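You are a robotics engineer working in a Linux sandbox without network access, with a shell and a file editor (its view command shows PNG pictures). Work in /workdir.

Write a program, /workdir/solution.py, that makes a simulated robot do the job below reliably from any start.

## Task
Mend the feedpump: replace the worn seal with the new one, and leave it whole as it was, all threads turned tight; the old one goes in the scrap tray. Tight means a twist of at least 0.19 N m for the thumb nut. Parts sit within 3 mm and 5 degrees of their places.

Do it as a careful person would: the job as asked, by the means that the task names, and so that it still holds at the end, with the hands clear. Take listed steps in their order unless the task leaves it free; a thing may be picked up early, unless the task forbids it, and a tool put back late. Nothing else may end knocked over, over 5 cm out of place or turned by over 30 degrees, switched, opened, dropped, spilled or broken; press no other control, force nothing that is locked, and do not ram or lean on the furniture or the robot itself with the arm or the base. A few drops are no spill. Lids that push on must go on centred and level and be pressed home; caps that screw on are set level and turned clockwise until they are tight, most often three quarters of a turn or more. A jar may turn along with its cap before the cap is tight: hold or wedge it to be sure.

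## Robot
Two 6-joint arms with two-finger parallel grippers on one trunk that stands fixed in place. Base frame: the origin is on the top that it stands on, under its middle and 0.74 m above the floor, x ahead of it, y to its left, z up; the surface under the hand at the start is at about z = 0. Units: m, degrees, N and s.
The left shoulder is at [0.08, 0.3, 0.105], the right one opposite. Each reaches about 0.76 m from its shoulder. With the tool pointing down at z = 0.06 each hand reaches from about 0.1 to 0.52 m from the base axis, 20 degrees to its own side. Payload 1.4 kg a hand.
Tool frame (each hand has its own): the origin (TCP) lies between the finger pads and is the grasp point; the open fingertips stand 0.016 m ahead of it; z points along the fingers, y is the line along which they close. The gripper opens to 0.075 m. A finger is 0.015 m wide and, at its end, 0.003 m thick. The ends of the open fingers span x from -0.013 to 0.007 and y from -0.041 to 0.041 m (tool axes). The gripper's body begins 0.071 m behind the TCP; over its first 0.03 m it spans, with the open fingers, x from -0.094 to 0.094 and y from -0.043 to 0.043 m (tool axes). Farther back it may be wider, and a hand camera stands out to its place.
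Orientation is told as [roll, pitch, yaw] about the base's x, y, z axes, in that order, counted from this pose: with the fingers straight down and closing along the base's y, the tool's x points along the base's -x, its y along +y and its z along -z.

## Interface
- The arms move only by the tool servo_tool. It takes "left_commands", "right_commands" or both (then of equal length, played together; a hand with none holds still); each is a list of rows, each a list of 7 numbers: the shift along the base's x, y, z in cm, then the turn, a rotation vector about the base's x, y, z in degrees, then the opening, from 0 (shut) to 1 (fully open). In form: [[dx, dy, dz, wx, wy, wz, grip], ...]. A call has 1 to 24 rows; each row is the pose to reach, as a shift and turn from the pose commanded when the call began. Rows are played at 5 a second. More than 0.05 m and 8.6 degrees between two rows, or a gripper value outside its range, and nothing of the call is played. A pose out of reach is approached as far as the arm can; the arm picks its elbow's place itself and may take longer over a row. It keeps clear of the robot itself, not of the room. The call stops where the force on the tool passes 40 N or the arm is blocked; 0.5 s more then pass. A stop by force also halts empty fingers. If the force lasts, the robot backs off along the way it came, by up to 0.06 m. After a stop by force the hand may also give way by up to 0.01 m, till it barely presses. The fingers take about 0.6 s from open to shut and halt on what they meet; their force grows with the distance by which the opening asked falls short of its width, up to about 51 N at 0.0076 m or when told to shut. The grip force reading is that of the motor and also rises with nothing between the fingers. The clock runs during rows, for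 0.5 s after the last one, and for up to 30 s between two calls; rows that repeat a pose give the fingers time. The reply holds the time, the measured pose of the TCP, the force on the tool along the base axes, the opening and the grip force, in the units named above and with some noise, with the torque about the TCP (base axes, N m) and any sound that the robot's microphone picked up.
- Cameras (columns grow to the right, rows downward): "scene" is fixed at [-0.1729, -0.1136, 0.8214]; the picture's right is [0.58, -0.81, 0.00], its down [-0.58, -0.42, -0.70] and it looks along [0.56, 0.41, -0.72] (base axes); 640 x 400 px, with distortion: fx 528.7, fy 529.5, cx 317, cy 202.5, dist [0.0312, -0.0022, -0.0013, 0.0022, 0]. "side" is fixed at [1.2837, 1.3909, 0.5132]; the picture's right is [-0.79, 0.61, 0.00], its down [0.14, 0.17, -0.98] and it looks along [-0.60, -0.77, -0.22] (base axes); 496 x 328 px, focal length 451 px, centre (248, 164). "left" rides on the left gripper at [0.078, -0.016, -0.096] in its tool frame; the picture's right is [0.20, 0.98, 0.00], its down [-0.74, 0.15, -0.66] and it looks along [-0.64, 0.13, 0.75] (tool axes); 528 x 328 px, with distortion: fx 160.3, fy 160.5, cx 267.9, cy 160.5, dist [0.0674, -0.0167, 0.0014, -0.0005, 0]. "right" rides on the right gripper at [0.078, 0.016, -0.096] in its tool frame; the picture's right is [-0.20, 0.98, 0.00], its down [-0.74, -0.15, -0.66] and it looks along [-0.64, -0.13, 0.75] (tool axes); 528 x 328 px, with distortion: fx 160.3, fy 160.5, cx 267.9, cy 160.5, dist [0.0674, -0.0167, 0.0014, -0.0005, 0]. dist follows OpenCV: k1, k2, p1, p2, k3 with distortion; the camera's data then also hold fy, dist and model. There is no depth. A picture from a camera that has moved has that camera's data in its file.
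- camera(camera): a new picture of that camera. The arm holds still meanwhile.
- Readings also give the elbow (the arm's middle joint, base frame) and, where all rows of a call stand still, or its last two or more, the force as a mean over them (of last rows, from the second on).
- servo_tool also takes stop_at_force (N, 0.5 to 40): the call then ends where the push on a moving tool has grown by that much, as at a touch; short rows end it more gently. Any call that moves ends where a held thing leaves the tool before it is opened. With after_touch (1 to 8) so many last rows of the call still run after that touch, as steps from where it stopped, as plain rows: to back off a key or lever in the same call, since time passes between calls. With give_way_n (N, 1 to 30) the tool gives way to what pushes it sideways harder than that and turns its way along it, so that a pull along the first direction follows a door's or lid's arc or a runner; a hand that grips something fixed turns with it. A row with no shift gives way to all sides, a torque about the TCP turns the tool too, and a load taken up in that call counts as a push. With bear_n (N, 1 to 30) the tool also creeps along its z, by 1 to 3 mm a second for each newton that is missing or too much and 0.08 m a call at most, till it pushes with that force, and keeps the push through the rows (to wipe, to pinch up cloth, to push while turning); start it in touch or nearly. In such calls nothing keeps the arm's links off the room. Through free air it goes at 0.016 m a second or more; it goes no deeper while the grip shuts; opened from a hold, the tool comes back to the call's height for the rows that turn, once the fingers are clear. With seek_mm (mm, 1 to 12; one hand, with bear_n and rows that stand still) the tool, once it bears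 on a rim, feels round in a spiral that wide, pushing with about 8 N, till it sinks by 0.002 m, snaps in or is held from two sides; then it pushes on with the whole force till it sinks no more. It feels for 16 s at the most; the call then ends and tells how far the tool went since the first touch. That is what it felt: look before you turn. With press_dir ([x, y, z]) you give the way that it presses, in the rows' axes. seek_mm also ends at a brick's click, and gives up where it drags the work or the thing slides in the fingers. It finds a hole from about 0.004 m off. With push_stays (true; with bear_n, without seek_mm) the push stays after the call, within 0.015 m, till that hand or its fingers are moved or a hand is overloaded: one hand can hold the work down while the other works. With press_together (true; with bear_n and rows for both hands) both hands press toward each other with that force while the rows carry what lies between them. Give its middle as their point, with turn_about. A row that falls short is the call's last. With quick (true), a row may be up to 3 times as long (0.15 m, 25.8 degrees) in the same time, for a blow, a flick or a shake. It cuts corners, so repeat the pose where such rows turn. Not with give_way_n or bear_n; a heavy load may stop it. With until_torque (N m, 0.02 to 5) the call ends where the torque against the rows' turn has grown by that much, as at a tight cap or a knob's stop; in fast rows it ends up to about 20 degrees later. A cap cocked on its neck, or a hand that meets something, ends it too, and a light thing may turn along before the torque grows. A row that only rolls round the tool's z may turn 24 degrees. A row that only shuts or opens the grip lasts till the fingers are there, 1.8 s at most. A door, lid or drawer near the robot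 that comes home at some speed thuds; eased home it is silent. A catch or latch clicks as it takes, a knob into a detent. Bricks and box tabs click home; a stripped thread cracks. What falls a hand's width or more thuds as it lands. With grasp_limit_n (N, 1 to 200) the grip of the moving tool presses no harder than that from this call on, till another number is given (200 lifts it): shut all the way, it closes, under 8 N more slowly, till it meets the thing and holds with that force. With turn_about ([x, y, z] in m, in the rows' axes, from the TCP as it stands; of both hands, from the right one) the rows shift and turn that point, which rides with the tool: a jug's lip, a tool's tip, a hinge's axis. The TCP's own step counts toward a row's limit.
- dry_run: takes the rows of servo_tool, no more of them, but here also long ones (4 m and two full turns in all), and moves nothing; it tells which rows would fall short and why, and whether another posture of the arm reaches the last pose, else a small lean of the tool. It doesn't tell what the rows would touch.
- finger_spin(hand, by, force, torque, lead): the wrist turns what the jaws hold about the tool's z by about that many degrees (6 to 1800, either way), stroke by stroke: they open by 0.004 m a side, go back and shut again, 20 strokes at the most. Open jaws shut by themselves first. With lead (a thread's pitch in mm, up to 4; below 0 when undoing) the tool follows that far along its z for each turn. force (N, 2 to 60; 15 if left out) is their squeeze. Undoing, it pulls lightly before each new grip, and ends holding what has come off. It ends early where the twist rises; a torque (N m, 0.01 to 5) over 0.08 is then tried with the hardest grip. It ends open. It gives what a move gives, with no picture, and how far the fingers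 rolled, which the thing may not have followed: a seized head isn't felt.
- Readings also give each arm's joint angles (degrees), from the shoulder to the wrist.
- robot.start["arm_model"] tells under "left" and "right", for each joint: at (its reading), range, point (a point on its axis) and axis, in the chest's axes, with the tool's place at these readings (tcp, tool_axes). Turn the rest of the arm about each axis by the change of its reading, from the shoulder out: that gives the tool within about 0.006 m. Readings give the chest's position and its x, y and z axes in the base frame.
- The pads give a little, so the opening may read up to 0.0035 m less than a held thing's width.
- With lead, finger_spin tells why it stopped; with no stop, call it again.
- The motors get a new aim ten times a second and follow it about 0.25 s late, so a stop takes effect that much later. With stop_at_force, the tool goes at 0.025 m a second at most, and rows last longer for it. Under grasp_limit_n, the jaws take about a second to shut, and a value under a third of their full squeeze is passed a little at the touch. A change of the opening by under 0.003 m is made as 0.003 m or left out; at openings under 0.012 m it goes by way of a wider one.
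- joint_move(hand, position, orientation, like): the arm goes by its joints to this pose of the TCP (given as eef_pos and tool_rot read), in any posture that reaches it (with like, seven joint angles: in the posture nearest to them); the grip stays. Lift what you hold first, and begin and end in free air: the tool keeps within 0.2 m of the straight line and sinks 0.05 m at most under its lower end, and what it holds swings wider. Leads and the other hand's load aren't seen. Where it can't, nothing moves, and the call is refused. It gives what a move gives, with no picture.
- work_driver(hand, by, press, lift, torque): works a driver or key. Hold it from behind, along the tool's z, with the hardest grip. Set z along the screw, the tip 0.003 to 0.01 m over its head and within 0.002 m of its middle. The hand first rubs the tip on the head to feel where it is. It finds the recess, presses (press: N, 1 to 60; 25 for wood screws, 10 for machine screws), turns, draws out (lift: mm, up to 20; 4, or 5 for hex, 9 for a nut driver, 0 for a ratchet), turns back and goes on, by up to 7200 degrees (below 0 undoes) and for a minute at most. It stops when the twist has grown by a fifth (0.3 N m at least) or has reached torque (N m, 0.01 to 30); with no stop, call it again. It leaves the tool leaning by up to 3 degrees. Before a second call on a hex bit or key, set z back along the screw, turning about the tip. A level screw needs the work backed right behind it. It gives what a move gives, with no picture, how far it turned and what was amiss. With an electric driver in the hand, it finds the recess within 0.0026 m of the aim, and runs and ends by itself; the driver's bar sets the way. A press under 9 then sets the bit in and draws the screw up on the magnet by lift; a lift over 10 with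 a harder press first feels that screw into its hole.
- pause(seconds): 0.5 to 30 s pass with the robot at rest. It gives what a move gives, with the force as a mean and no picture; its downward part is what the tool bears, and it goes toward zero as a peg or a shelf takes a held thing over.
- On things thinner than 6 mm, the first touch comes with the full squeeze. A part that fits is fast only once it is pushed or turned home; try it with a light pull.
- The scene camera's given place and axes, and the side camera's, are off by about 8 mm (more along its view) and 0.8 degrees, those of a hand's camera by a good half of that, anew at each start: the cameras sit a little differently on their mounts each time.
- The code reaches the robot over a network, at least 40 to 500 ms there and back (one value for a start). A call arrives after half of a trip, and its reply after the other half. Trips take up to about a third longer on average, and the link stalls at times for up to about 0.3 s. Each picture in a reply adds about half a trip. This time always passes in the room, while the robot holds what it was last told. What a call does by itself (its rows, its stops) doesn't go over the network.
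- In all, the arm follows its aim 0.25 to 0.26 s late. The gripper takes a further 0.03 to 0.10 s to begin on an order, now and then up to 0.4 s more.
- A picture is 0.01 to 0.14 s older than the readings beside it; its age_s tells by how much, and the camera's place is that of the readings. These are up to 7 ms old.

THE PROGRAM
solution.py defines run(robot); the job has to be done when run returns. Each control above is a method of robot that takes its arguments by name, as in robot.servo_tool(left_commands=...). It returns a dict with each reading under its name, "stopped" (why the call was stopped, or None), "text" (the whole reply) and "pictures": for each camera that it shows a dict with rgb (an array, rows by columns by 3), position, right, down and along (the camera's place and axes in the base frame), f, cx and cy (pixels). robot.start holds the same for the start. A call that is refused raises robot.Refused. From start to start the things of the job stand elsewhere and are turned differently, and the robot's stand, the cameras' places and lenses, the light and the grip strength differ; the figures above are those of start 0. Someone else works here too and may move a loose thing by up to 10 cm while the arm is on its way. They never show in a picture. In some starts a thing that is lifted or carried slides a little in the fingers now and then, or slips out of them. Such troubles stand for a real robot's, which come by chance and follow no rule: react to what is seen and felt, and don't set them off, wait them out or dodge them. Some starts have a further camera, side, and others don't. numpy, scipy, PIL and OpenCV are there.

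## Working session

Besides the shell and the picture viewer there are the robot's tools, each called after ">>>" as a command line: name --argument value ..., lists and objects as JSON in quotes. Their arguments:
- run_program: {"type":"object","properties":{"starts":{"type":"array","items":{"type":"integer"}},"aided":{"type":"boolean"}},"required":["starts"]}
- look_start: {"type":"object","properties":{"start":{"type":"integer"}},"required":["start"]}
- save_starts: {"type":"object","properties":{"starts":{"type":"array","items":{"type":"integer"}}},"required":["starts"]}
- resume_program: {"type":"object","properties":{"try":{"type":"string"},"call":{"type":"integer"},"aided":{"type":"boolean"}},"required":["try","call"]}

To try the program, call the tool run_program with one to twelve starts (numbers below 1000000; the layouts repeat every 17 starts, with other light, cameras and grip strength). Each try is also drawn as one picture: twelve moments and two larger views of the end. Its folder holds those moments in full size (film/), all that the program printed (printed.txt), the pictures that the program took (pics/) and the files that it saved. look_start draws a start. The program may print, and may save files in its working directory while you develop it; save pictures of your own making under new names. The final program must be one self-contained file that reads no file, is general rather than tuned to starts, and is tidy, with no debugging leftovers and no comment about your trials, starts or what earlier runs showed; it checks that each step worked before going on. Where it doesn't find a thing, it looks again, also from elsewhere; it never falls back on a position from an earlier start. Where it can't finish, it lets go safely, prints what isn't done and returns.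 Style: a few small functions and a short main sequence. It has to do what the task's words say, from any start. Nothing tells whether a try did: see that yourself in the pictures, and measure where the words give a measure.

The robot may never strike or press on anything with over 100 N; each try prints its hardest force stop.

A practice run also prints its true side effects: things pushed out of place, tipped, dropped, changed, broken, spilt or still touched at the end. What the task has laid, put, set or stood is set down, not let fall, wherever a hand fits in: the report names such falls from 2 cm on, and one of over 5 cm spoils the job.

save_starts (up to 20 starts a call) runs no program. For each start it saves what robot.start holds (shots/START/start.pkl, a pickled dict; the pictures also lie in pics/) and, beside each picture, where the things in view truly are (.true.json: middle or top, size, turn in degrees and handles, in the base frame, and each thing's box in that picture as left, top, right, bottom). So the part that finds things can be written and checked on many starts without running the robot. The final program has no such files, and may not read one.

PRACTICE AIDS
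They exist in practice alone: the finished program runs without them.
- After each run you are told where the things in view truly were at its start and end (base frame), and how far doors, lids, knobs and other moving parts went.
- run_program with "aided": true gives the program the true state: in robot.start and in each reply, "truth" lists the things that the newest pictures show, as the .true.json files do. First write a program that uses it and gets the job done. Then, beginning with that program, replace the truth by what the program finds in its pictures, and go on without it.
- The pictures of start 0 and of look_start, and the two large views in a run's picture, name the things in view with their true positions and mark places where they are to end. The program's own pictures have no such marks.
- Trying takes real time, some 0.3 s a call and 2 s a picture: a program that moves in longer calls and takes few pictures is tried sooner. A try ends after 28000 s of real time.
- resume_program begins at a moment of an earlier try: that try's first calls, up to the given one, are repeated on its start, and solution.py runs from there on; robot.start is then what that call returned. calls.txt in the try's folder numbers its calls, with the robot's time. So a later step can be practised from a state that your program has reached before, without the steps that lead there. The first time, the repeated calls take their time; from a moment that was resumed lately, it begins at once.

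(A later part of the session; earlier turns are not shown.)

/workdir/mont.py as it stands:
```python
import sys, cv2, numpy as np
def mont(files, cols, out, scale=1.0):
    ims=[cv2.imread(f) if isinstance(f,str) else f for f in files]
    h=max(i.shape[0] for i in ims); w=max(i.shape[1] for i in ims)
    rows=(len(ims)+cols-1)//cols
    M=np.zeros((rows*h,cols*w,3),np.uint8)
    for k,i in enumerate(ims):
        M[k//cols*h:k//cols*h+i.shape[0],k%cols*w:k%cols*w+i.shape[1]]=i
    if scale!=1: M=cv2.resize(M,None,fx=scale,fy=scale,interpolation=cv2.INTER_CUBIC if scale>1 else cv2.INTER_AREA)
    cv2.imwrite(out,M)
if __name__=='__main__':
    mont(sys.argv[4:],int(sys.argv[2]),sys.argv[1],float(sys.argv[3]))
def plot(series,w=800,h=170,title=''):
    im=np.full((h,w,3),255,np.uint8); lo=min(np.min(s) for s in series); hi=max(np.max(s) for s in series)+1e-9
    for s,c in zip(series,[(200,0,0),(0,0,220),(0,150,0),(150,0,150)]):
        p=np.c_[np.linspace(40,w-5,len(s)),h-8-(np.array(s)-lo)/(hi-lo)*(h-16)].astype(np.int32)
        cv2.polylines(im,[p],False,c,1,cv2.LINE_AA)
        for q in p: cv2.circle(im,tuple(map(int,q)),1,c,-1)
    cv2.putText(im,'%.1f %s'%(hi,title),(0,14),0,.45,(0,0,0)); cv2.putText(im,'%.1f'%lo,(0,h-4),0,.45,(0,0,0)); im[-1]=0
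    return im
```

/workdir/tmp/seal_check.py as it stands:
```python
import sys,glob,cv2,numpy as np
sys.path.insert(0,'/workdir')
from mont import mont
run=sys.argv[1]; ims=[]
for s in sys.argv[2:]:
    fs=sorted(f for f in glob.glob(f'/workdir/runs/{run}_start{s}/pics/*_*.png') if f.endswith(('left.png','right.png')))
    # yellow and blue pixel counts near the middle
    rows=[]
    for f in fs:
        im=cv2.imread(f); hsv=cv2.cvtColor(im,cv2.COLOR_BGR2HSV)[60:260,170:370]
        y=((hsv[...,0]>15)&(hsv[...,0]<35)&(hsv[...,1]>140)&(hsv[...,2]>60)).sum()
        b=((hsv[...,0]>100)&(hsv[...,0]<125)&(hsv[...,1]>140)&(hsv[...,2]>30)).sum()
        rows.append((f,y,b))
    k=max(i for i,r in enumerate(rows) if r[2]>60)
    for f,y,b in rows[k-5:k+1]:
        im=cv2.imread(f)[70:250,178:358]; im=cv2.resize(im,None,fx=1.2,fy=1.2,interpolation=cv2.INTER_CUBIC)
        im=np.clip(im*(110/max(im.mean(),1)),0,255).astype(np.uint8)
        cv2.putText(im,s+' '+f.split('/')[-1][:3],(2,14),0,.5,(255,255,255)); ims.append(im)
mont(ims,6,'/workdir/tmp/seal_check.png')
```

View /workdir/tmp/seal_check2.png

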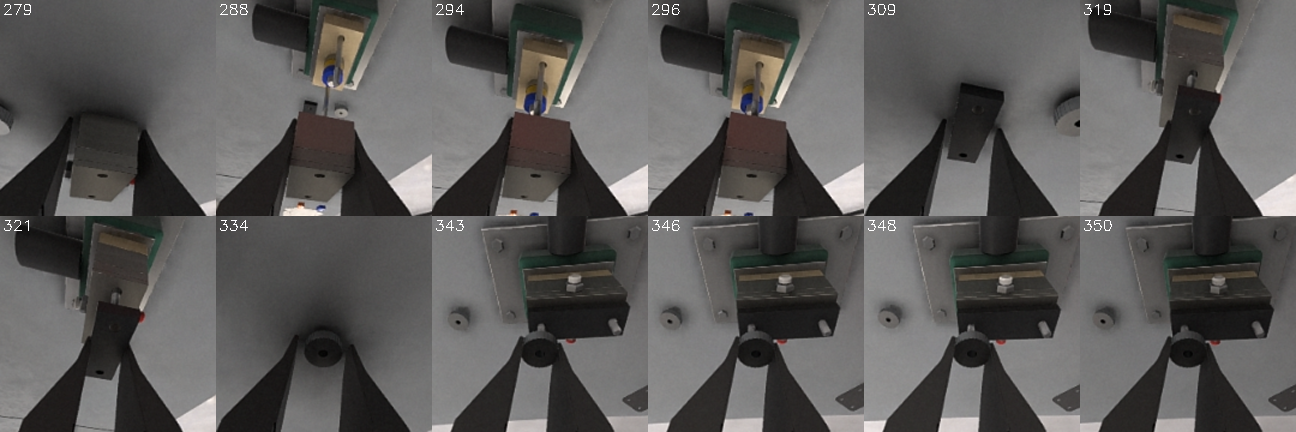

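>>> run_program --starts '[274,275,276,277,278,279,280,281,282,283,284,338]'

```text
start 274: the program ran to its end; ended at 1312 s after 482 calls; force stops 0; side effects: none; picture: runs/040_start274/film.png
truly, at the start (base frame, m): wash block middle [0.322, 0.202, 0.054], turned -135.0 degrees; new seal middle [0.343, 0.349, 0.005], turned 82.0 degrees; pump head middle [0.322, 0.202, 0.082], turned -135.0 degrees; clamp bar middle [0.322, 0.202, 0.107], turned -135.0 degrees; thumb nut middle [0.342, 0.221, 0.117], turned -135.0 degrees; thumb nut middle [0.302, 0.182, 0.117], turned -135.0 degrees; pmp scrap top [0.18, 0.06, 0.004], turned -135.0 degrees; scrap tray middle [0.18, 0.06, 0.013], turned -135.0 degrees; leaflet middle [0.591, -0.003, 0.133], turned -122.0 degrees
truly, at the end (base frame, m): wash block middle [0.322, 0.202, 0.054], turned -135.0 degrees; pump head middle [0.322, 0.201, 0.082], turned -135.0 degrees; clamp bar middle [0.321, 0.201, 0.106], turned -135.0 degrees; thumb nut middle [0.342, 0.221, 0.117], turned 94.0 degrees; thumb nut middle [0.302, 0.182, 0.117], turned 82.0 degrees; worn seal middle [0.181, 0.056, 0.009], turned 135.0 degrees; pmp scrap top [0.18, 0.06, 0.004], turned -135.0 degrees; scrap tray middle [0.18, 0.06, 0.013], turned -135.0 degrees; leaflet middle [0.591, -0.003, 0.133], turned -122.0 degrees
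The pump has its new seal and is whole again.

start 275: the program ran to its end; ended at 1257 s after 483 calls; force stops 0; side effects: none; picture: runs/040_start275/film.png
truly, at the start (base frame, m): wash block middle [0.357, 0.237, 0.054], turned -135.0 degrees; new seal middle [0.437, 0.362, 0.005], turned 142.0 degrees; pump head middle [0.357, 0.237, 0.082], turned -135.0 degrees; clamp bar middle [0.357, 0.237, 0.106], turned -135.0 degrees; thumb nut middle [0.377, 0.257, 0.117], turned -136.0 degrees; thumb nut middle [0.337, 0.217, 0.117], turned -135.0 degrees; pmp scrap top [0.216, 0.095, 0.004], turned -135.0 degrees; leaflet middle [0.595, 0.077, 0.133], turned -146.0 degrees; scrap tray middle [0.216, 0.095, 0.013], turned -135.0 degrees
truly, at the end (base frame, m): wash block middle [0.357, 0.237, 0.054], turned -135.0 degrees; pump head middle [0.357, 0.237, 0.082], turned -136.0 degrees; clamp bar middle [0.357, 0.237, 0.106], turned -135.0 degrees; thumb nut middle [0.377, 0.257, 0.117], turned 75.0 degrees; thumb nut middle [0.337, 0.217, 0.117], turned 86.0 degrees; worn seal middle [0.219, 0.094, 0.009], turned -135.0 degrees; pmp scrap top [0.216, 0.095, 0.004], turned -135.0 degrees; scrap tray middle [0.216, 0.095, 0.013], turned -135.0 degrees; leaflet middle [0.595, 0.077, 0.133], turned -146.0 degrees
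screw on a thumb nut: something is in the hand's way
The pump has its new seal and is whole again.

start 276: the program ran to its end; ended at 1611 s after 542 calls; force stops 0; side effects: none; picture: runs/040_start276/film.png
truly, at the start (base frame, m): wash block middle [0.322, 0.202, 0.054], turned -135.0 degrees; new seal middle [0.478, 0.231, 0.005], turned 175.0 degrees; pump head middle [0.322, 0.202, 0.082], turned -135.0 degrees; clamp bar middle [0.322, 0.202, 0.107], turned -135.0 degrees; thumb nut middle [0.342, 0.221, 0.117], turned -135.0 degrees; thumb nut middle [0.302, 0.182, 0.117], turned -135.0 degrees; pmp scrap top [0.18, 0.06, 0.004], turned -135.0 degrees; leaflet middle [0.532, -0.002, 0.133], turned -138.0 degrees; scrap tray middle [0.18, 0.06, 0.013], turned -135.0 degrees
truly, at the end (base frame, m): wash block middle [0.322, 0.202, 0.054], turned -135.0 degrees; new seal middle [0.322, 0.202, 0.075], turned -156.0 degrees; pump head middle [0.322, 0.202, 0.082], turned -135.0 degrees; clamp bar middle [0.321, 0.201, 0.106], turned -135.0 degrees; thumb nut middle [0.342, 0.221, 0.117], turned 83.0 degrees; thumb nut middle [0.302, 0.182, 0.117], turned 86.0 degrees; worn seal middle [0.182, 0.055, 0.009], turned 134.0 degrees; pmp scrap top [0.18, 0.06, 0.004], turned -135.0 degrees; scrap tray middle [0.18, 0.06, 0.013], turned -135.0 degrees; leaflet middle [0.532, -0.002, 0.133], turned -138.0 degrees
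The pump has its new seal and is whole again.

start 277: the program ran to its end; ended at 1235 s after 452 calls; force stops 0; side effects: none; picture: runs/040_start277/film.png
truly, at the start (base frame, m): wash block middle [0.322, 0.202, 0.054], turned -135.0 degrees; new seal middle [0.423, 0.25, 0.005], turned 78.0 degrees; pump head middle [0.322, 0.202, 0.082], turned -135.0 degrees; clamp bar middle [0.322, 0.202, 0.107], turned -135.0 degrees; thumb nut middle [0.342, 0.221, 0.117], turned -135.0 degrees; thumb nut middle [0.302, 0.182, 0.117], turned -135.0 degrees; pmp scrap top [0.18, 0.06, 0.004], turned -135.0 degrees; leaflet middle [0.506, -0.03, 0.133], turned -145.0 degrees; scrap tray middle [0.18, 0.06, 0.013], turned -135.0 degrees
truly, at the end (base frame, m): wash block middle [0.321, 0.202, 0.054], turned -135.0 degrees; new seal middle [0.321, 0.202, 0.075], turned 55.0 degrees; pump head middle [0.322, 0.201, 0.082], turned -135.0 degrees; clamp bar middle [0.321, 0.201, 0.106], turned -135.0 degrees; thumb nut middle [0.342, 0.221, 0.117], turned 124.0 degrees; thumb nut middle [0.302, 0.182, 0.117], turned 8.0 degrees; worn seal middle [0.182, 0.059, 0.009], turned 135.0 degrees; pmp scrap top [0.18, 0.06, 0.004], turned -135.0 degrees; leaflet middle [0.506, -0.03, 0.133], turned -145.0 degrees; scrap tray middle [0.18, 0.06, 0.013], turned -135.0 degrees
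The pump has its new seal and is whole again.

start 278: the program ran to its end; ended at 1204 s after 472 calls; force stops 0; side effects: none; picture: runs/040_start278/film.png
truly, at the start (base frame, m): wash block middle [0.392, 0.272, 0.054], turned -135.0 degrees; new seal middle [0.29, 0.298, 0.005], turned 59.0 degrees; pump head middle [0.392, 0.272, 0.082], turned -135.0 degrees; clamp bar middle [0.392, 0.272, 0.107], turned -135.0 degrees; thumb nut middle [0.412, 0.292, 0.117], turned -135.0 degrees; thumb nut middle [0.373, 0.252, 0.117], turned -135.0 degrees; pmp scrap top [0.251, 0.131, 0.004], turned -135.0 degrees; scrap tray middle [0.251, 0.131, 0.013], turned -135.0 degrees; leaflet middle [0.71, 0.053, 0.133], turned -132.0 degrees
truly, at the end (base frame, m): wash block middle [0.392, 0.272, 0.054], turned -135.0 degrees; new seal middle [0.392, 0.272, 0.075], turned 0.0 degrees; pump head middle [0.392, 0.272, 0.082], turned -135.0 degrees; clamp bar middle [0.392, 0.272, 0.106], turned -135.0 degrees; thumb nut middle [0.412, 0.292, 0.117], turned 105.0 degrees; thumb nut middle [0.373, 0.252, 0.117], turned -17.0 degrees; worn seal middle [0.252, 0.125, 0.009], turned -135.0 degrees; pmp scrap top [0.251, 0.131, 0.004], turned -135.0 degrees; scrap tray middle [0.251, 0.131, 0.013], turned -135.0 degrees; leaflet middle [0.71, 0.053, 0.133], turned -132.0 degrees
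The pump has its new seal and is whole again.

start 279: the program ran to its end; ended at 1335 s after 476 calls; force stops 0; side effects: none; picture: runs/040_start279/film.png
truly, at the start (base frame, m): wash block middle [0.322, 0.202, 0.054], turned -135.0 degrees; new seal middle [0.237, 0.152, 0.005], turned -180.0 degrees; pump head middle [0.322, 0.202, 0.082], turned -135.0 degrees; clamp bar middle [0.322, 0.202, 0.107], turned -135.0 degrees; thumb nut middle [0.342, 0.221, 0.117], turned -135.0 degrees; thumb nut middle [0.302, 0.182, 0.117], turned -135.0 degrees; pmp scrap top [0.18, 0.06, 0.004], turned -135.0 degrees; scrap tray middle [0.18, 0.06, 0.013], turned -135.0 degrees; leaflet middle [0.634, 0.029, 0.133], turned -140.0 degrees
truly, at the end (base frame, m): wash block middle [0.322, 0.202, 0.054], turned -135.0 degrees; new seal middle [0.322, 0.202, 0.075], turned 180.0 degrees; pump head middle [0.322, 0.201, 0.082], turned -136.0 degrees; clamp bar middle [0.322, 0.201, 0.106], turned -134.0 degrees; thumb nut middle [0.342, 0.221, 0.117], turned 126.0 degrees; thumb nut middle [0.302, 0.182, 0.117], turned 28.0 degrees; worn seal middle [0.182, 0.057, 0.009], turned 137.0 degrees; pmp scrap top [0.18, 0.06, 0.004], turned -135.0 degrees; scrap tray middle [0.18, 0.06, 0.013], turned -135.0 degrees; leaflet middle [0.634, 0.029, 0.133], turned -140.0 degrees
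The pump has its new seal and is whole again.

start 280: the program ran to its end; ended at 1226 s after 453 calls; force stops 0; side effects: none; picture: runs/040_start280/film.png
truly, at the start (base frame, m): wash block middle [0.357, 0.308, 0.054], turned -135.0 degrees; new seal middle [0.314, 0.423, 0.005], turned -97.0 degrees; pump head middle [0.357, 0.308, 0.082], turned -135.0 degrees; clamp bar middle [0.357, 0.308, 0.107], turned -135.0 degrees; thumb nut middle [0.377, 0.327, 0.117], turned -135.0 degrees; thumb nut middle [0.337, 0.288, 0.117], turned -135.0 degrees; pmp scrap top [0.216, 0.166, 0.004], turned -135.0 degrees; scrap tray middle [0.216, 0.166, 0.013], turned -135.0 degrees; leaflet middle [0.504, 0.001, 0.133], turned -127.0 degrees
truly, at the end (base frame, m): wash block middle [0.357, 0.308, 0.054], turned -135.0 degrees; new seal middle [0.357, 0.308, 0.075], turned -171.0 degrees; pump head middle [0.357, 0.307, 0.082], turned -135.0 degrees; clamp bar middle [0.357, 0.307, 0.106], turned -135.0 degrees; thumb nut middle [0.377, 0.327, 0.117], turned 138.0 degrees; thumb nut middle [0.337, 0.288, 0.117], turned 22.0 degrees; worn seal middle [0.218, 0.167, 0.009], turned -135.0 degrees; pmp scrap top [0.216, 0.166, 0.004], turned -135.0 degrees; scrap tray middle [0.216, 0.166, 0.013], turned -135.0 degrees; leaflet middle [0.504, 0.001, 0.133], turned -127.0 degrees
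The pump has its new seal and is whole again.

start 281: the program ran to its end; ended at 1372 s after 503 calls; force stops 0; side effects: none; picture: runs/040_start281/film.png
truly, at the start (base frame, m): wash block middle [0.322, 0.202, 0.054], turned -135.0 degrees; new seal middle [0.485, 0.246, 0.005], turned -46.0 degrees; pump head middle [0.322, 0.202, 0.082], turned -135.0 degrees; clamp bar middle [0.322, 0.202, 0.107], turned -135.0 degrees; thumb nut middle [0.342, 0.221, 0.117], turned -135.0 degrees; thumb nut middle [0.302, 0.182, 0.117], turned -135.0 degrees; pmp scrap top [0.18, 0.06, 0.004], turned -135.0 degrees; scrap tray middle [0.18, 0.06, 0.013], turned -135.0 degrees; leaflet middle [0.552, -0.043, 0.133], turned -145.0 degrees
truly, at the end (base frame, m): wash block middle [0.322, 0.201, 0.054], turned -135.0 degrees; new seal middle [0.322, 0.202, 0.075], turned -20.0 degrees; pump head middle [0.322, 0.202, 0.082], turned -136.0 degrees; clamp bar middle [0.322, 0.202, 0.106], turned -135.0 degrees; thumb nut middle [0.342, 0.221, 0.117], turned 86.0 degrees; thumb nut middle [0.302, 0.182, 0.117], turned 86.0 degrees; worn seal middle [0.181, 0.056, 0.009], turned 135.0 degrees; pmp scrap top [0.18, 0.06, 0.004], turned -135.0 degrees; scrap tray middle [0.18, 0.06, 0.013], turned -135.0 degrees; leaflet middle [0.552, -0.043, 0.133], turned -145.0 degrees
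The pump has its new seal and is whole again.

start 282: the program ran to its end; ended at 1355 s after 460 calls; force stops 0; side effects: none; picture: runs/040_start282/film.png
truly, at the start (base frame, m): wash block middle [0.322, 0.343, 0.054], turned -135.0 degrees; new seal middle [0.251, 0.38, 0.005], turned -42.0 degrees; pump head middle [0.322, 0.343, 0.082], turned -135.0 degrees; clamp bar middle [0.322, 0.343, 0.106], turned -135.0 degrees; thumb nut middle [0.342, 0.363, 0.117], turned -135.0 degrees; thumb nut middle [0.302, 0.323, 0.117], turned -135.0 degrees; pmp scrap top [0.18, 0.202, 0.004], turned -135.0 degrees; leaflet middle [0.439, 0.111, 0.133], turned -116.0 degrees; scrap tray middle [0.18, 0.202, 0.013], turned -135.0 degrees
truly, at the end (base frame, m): wash block middle [0.322, 0.343, 0.054], turned -135.0 degrees; pump head middle [0.322, 0.343, 0.082], turned -135.0 degrees; clamp bar middle [0.322, 0.343, 0.106], turned -135.0 degrees; thumb nut middle [0.342, 0.363, 0.117], turned 68.0 degrees; thumb nut middle [0.302, 0.323, 0.117], turned 63.0 degrees; worn seal middle [0.183, 0.201, 0.009], turned -135.0 degrees; pmp scrap top [0.18, 0.201, 0.004], turned -135.0 degrees; scrap tray middle [0.18, 0.201, 0.013], turned -135.0 degrees; leaflet middle [0.439, 0.111, 0.133], turned -116.0 degrees
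The pump has its new seal and is whole again.

start 283: the program ran to its end; ended at 1250 s after 464 calls; force stops 0; side effects: none; picture: runs/040_start283/film.png
truly, at the start (base frame, m): wash block middle [0.357, 0.237, 0.054], turned -135.0 degrees; new seal middle [0.506, 0.493, 0.005], turned -143.0 degrees; pump head middle [0.357, 0.237, 0.082], turned -135.0 degrees; clamp bar middle [0.357, 0.237, 0.106], turned -135.0 degrees; thumb nut middle [0.377, 0.257, 0.117], turned -135.0 degrees; thumb nut middle [0.337, 0.217, 0.117], turned -135.0 degrees; pmp scrap top [0.216, 0.095, 0.004], turned -135.0 degrees; scrap tray middle [0.216, 0.095, 0.013], turned -135.0 degrees; leaflet middle [0.504, -0.015, 0.133], turned -115.0 degrees
truly, at the end (base frame, m): wash block middle [0.357, 0.237, 0.054], turned -135.0 degrees; new seal middle [0.357, 0.237, 0.075], turned 135.0 degrees; pump head middle [0.358, 0.237, 0.082], turned -135.0 degrees; clamp bar middle [0.358, 0.237, 0.106], turned -135.0 degrees; thumb nut middle [0.377, 0.257, 0.117], turned 134.0 degrees; thumb nut middle [0.337, 0.217, 0.117], turned 153.0 degrees; worn seal middle [0.218, 0.096, 0.009], turned -136.0 degrees; pmp scrap top [0.216, 0.095, 0.004], turned -135.0 degrees; scrap tray middle [0.216, 0.095, 0.013], turned -135.0 degrees; leaflet middle [0.504, -0.015, 0.133], turned -115.0 degrees
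The pump has its new seal and is whole again.

start 284: the program ran to its end; ended at 1478 s after 523 calls; force stops 0; side effects: none; picture: runs/040_start284/film.png
truly, at the start (base frame, m): wash block middle [0.357, 0.237, 0.054], turned -135.0 degrees; new seal middle [0.338, 0.457, 0.005], turned 29.0 degrees; pump head middle [0.357, 0.237, 0.082], turned -135.0 degrees; clamp bar middle [0.357, 0.237, 0.107], turned -135.0 degrees; thumb nut middle [0.377, 0.257, 0.117], turned -135.0 degrees; thumb nut middle [0.337, 0.217, 0.117], turned -135.0 degrees; pmp scrap top [0.216, 0.095, 0.004], turned -135.0 degrees; scrap tray middle [0.216, 0.095, 0.013], turned -135.0 degrees; leaflet middle [0.69, 0.022, 0.133], turned -134.0 degrees
truly, at the end (base frame, m): wash block middle [0.357, 0.237, 0.054], turned -135.0 degrees; new seal middle [0.357, 0.237, 0.075], turned 29.0 degrees; pump head middle [0.357, 0.237, 0.082], turned -136.0 degrees; clamp bar middle [0.357, 0.237, 0.106], turned -135.0 degrees; thumb nut middle [0.377, 0.257, 0.117], turned 99.0 degrees; thumb nut middle [0.337, 0.217, 0.117], turned 95.0 degrees; worn seal middle [0.217, 0.091, 0.009], turned 135.0 degrees; pmp scrap top [0.216, 0.095, 0.004], turned -135.0 degrees; scrap tray middle [0.216, 0.095, 0.013], turned -135.0 degrees; leaflet middle [0.69, 0.022, 0.133], turned -134.0 degrees
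The pump has its new seal and is whole again.

start 338: the program ran to its end; ended at 1320 s after 489 calls; force stops 0; side effects: none; picture: runs/040_start338/film.png
truly, at the start (base frame, m): wash block middle [0.235, -0.08, 0.054], turned -90.0 degrees; new seal middle [0.222, 0.154, 0.005], turned -41.0 degrees; pump head middle [0.235, -0.08, 0.082], turned -90.0 degrees; clamp bar middle [0.235, -0.08, 0.107], turned -90.0 degrees; thumb nut middle [0.235, -0.052, 0.117], turned -90.0 degrees; thumb nut middle [0.235, -0.108, 0.117], turned -90.0 degrees; pmp scrap top [0.235, -0.28, 0.004], turned -90.0 degrees; scrap tray middle [0.235, -0.28, 0.013], turned -90.0 degrees; leaflet middle [0.564, -0.105, 0.133], turned -80.0 degrees
truly, at the end (base frame, m): wash block middle [0.235, -0.08, 0.054], turned -91.0 degrees; new seal middle [0.235, -0.08, 0.075], turned 60.0 degrees; pump head middle [0.235, -0.08, 0.082], turned -91.0 degrees; clamp bar middle [0.235, -0.081, 0.106], turned -90.0 degrees; thumb nut middle [0.235, -0.052, 0.117], turned 158.0 degrees; thumb nut middle [0.235, -0.108, 0.117], turned 127.0 degrees; worn seal middle [0.239, -0.282, 0.009], turned -180.0 degrees; pmp scrap top [0.235, -0.28, 0.004], turned -90.0 degrees; scrap tray middle [0.235, -0.28, 0.013], turned -90.0 degrees; leaflet middle [0.564, -0.105, 0.133], turned -80.0 degrees
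The pump has its new seal and is whole again.
```

```bash
cd /workdir; python3 tmp/seal_check.py 040 274 275 282; cmp solution.py runs/040_start338/solution.py && cmp solution.py runs/039_start262/solution.py && echo same; cat runs/040_start275/printed.txt; awk '{print $1,$2,$4}' runs/040_start275/calls.txt | sed -n 300,400p | tr '\n' ';'
```

```text
same
screw on a thumb nut: something is in the hand's way
The pump has its new seal and is whole again.
300 773.0 servo_tool;301 774.9 servo_tool;302 779.6 servo_tool;303 782.4 servo_tool;304 786.3 servo_tool;305 787.8 servo_tool;306 789.0 servo_tool;307 790.4 servo_tool;308 793.7 servo_tool;309 795.3 servo_tool;310 798.8 servo_tool;311 798.9 camera;312 804.5 servo_tool;313 804.7 camera;314 812.8 servo_tool;315 812.9 camera;316 819.5 servo_tool;317 819.7 camera;318 824.4 servo_tool;319 824.6 camera;320 832.6 servo_tool;321 832.8 camera;322 838.9 servo_tool;323 841.7 servo_tool;324 841.9 camera;325 846.9 servo_tool;326 847.0 camera;327 850.4 servo_tool;328 851.6 servo_tool;329 852.9 servo_tool;330 855.8 servo_tool;331 858.4 servo_tool;332 862.3 servo_tool;333 863.3 servo_tool;334 866.2 servo_tool;335 869.0 servo_tool;336 869.2 camera;337 873.4 servo_tool;338 873.5 camera;339 877.9 servo_tool;340 881.3 servo_tool;341 882.8 servo_tool;342 884.1 servo_tool;343 888.3 servo_tool;344 891.1 servo_tool;345 891.3 camera;346 895.8 servo_tool;347 896.9 servo_tool;348 901.0 servo_tool;349 902.4 servo_tool;350 905.7 servo_tool;351 908.5 servo_tool;352 911.4 servo_tool;353 911.5 camera;354 915.9 servo_tool;355 917.4 servo_tool;356 921.5 servo_tool;357 923.0 servo_tool;358 926.2 servo_tool;359 930.9 servo_tool;360 933.7 servo_tool;361 933.8 camera;362 938.3 servo_tool;363 941.4 servo_tool;364 944.8 servo_tool;365 948.3 servo_tool;366 951.3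 servo_tool;367 954.8 servo_tool;368 957.8 servo_tool;369 961.3 servo_tool;370 964.4 servo_tool;371 968.0 servo_tool;372 971.5 servo_tool;373 974.9 servo_tool;374 978.0 servo_tool;375 981.5 servo_tool;376 984.5 servo_tool;377 988.0 servo_tool;378 991.0 servo_tool;379 994.9 servo_tool;380 997.9 servo_tool;381 1001.1 servo_tool;382 1002.8 servo_tool;383 1006.0 servo_tool;384 1009.0 servo_tool;385 1011.9 servo_tool;386 1012.0 camera;387 1016.4 servo_tool;388 1019.3 servo_tool;389 1020.9 servo_tool;390 1022.5 servo_tool;391 1024.0 servo_tool;392 1027.2 servo_tool;393 1027.3 camera;394 1032.3 servo_tool;395 1033.7 servo_tool;396 1036.6 servo_tool;397 1036.8 camera;398 1041.8 servo_tool;399 1042.0 camera;400 1045.3 servo_tool;
```

View /workdir/tmp/seal_check.png

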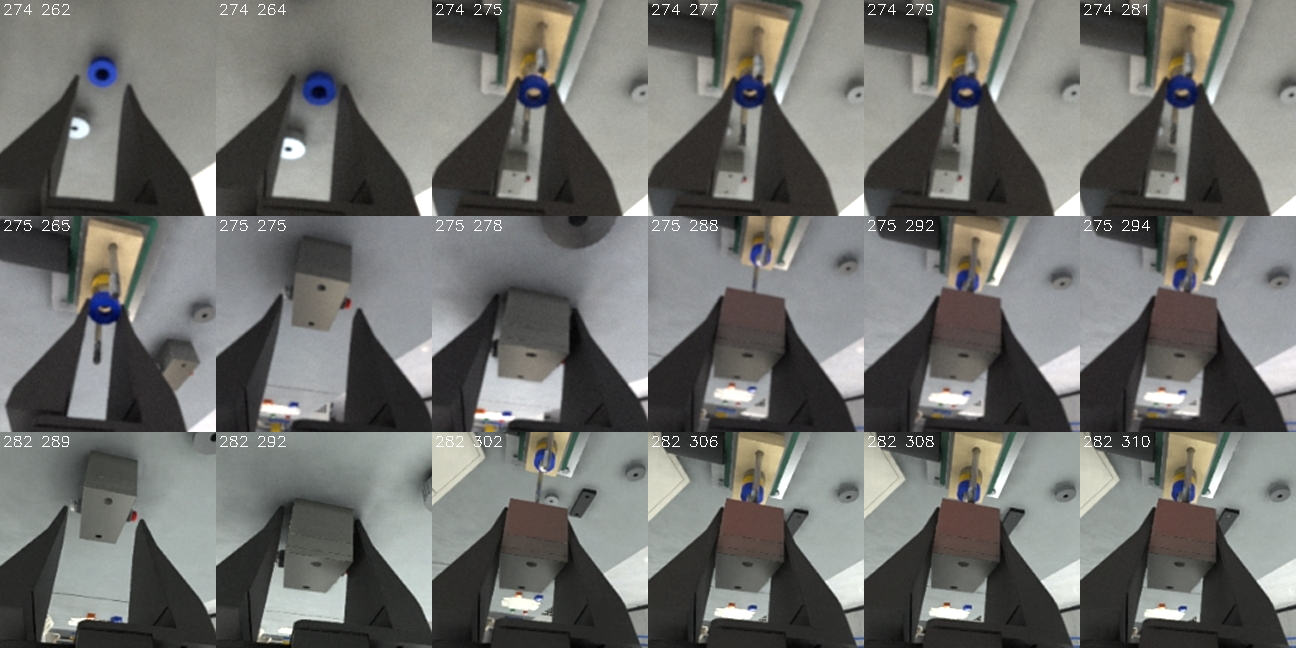

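View /workdir/runs/040_start275/film.png

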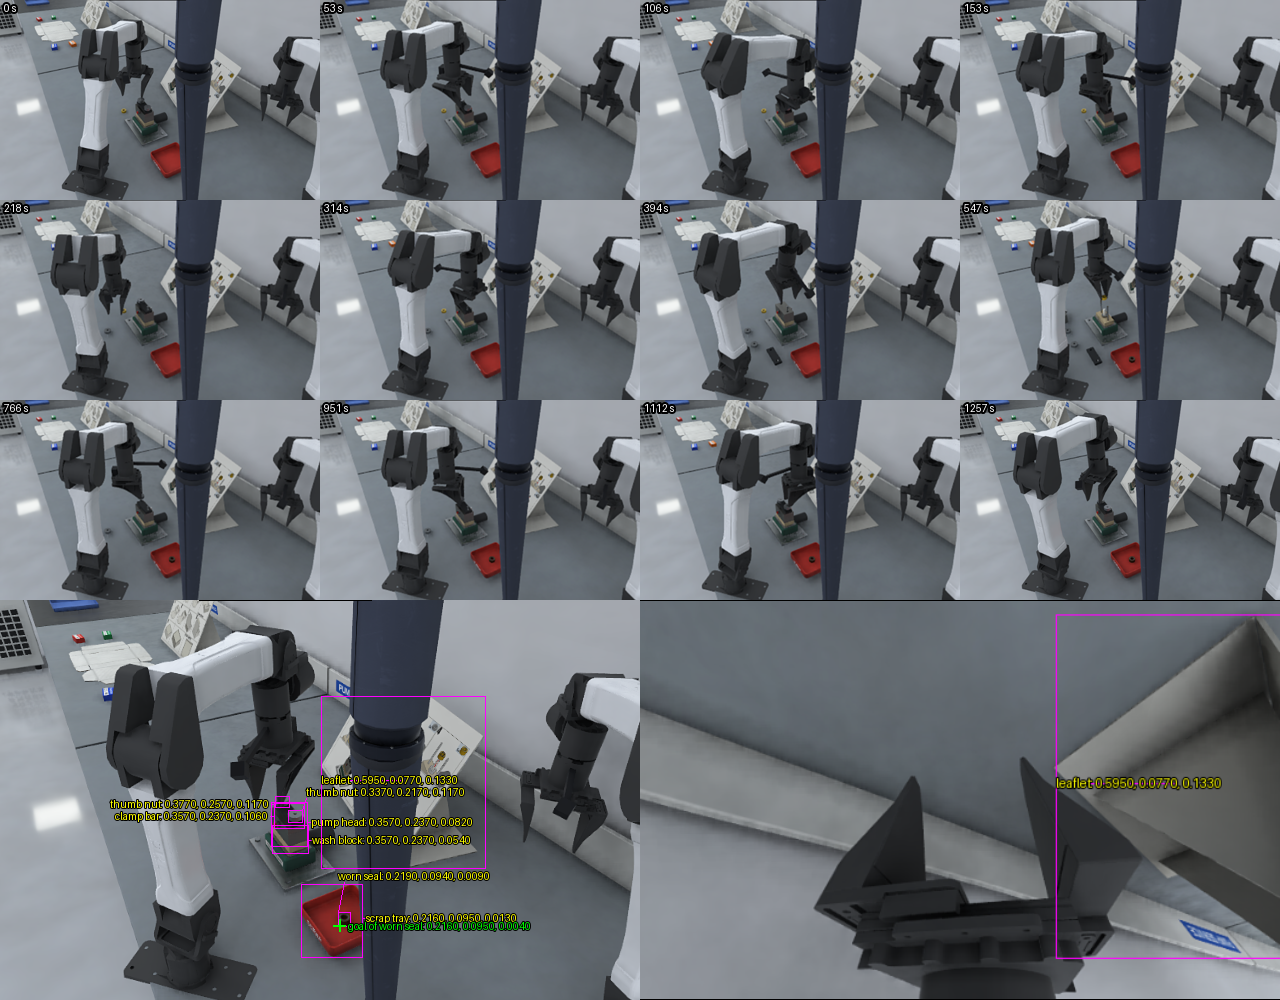

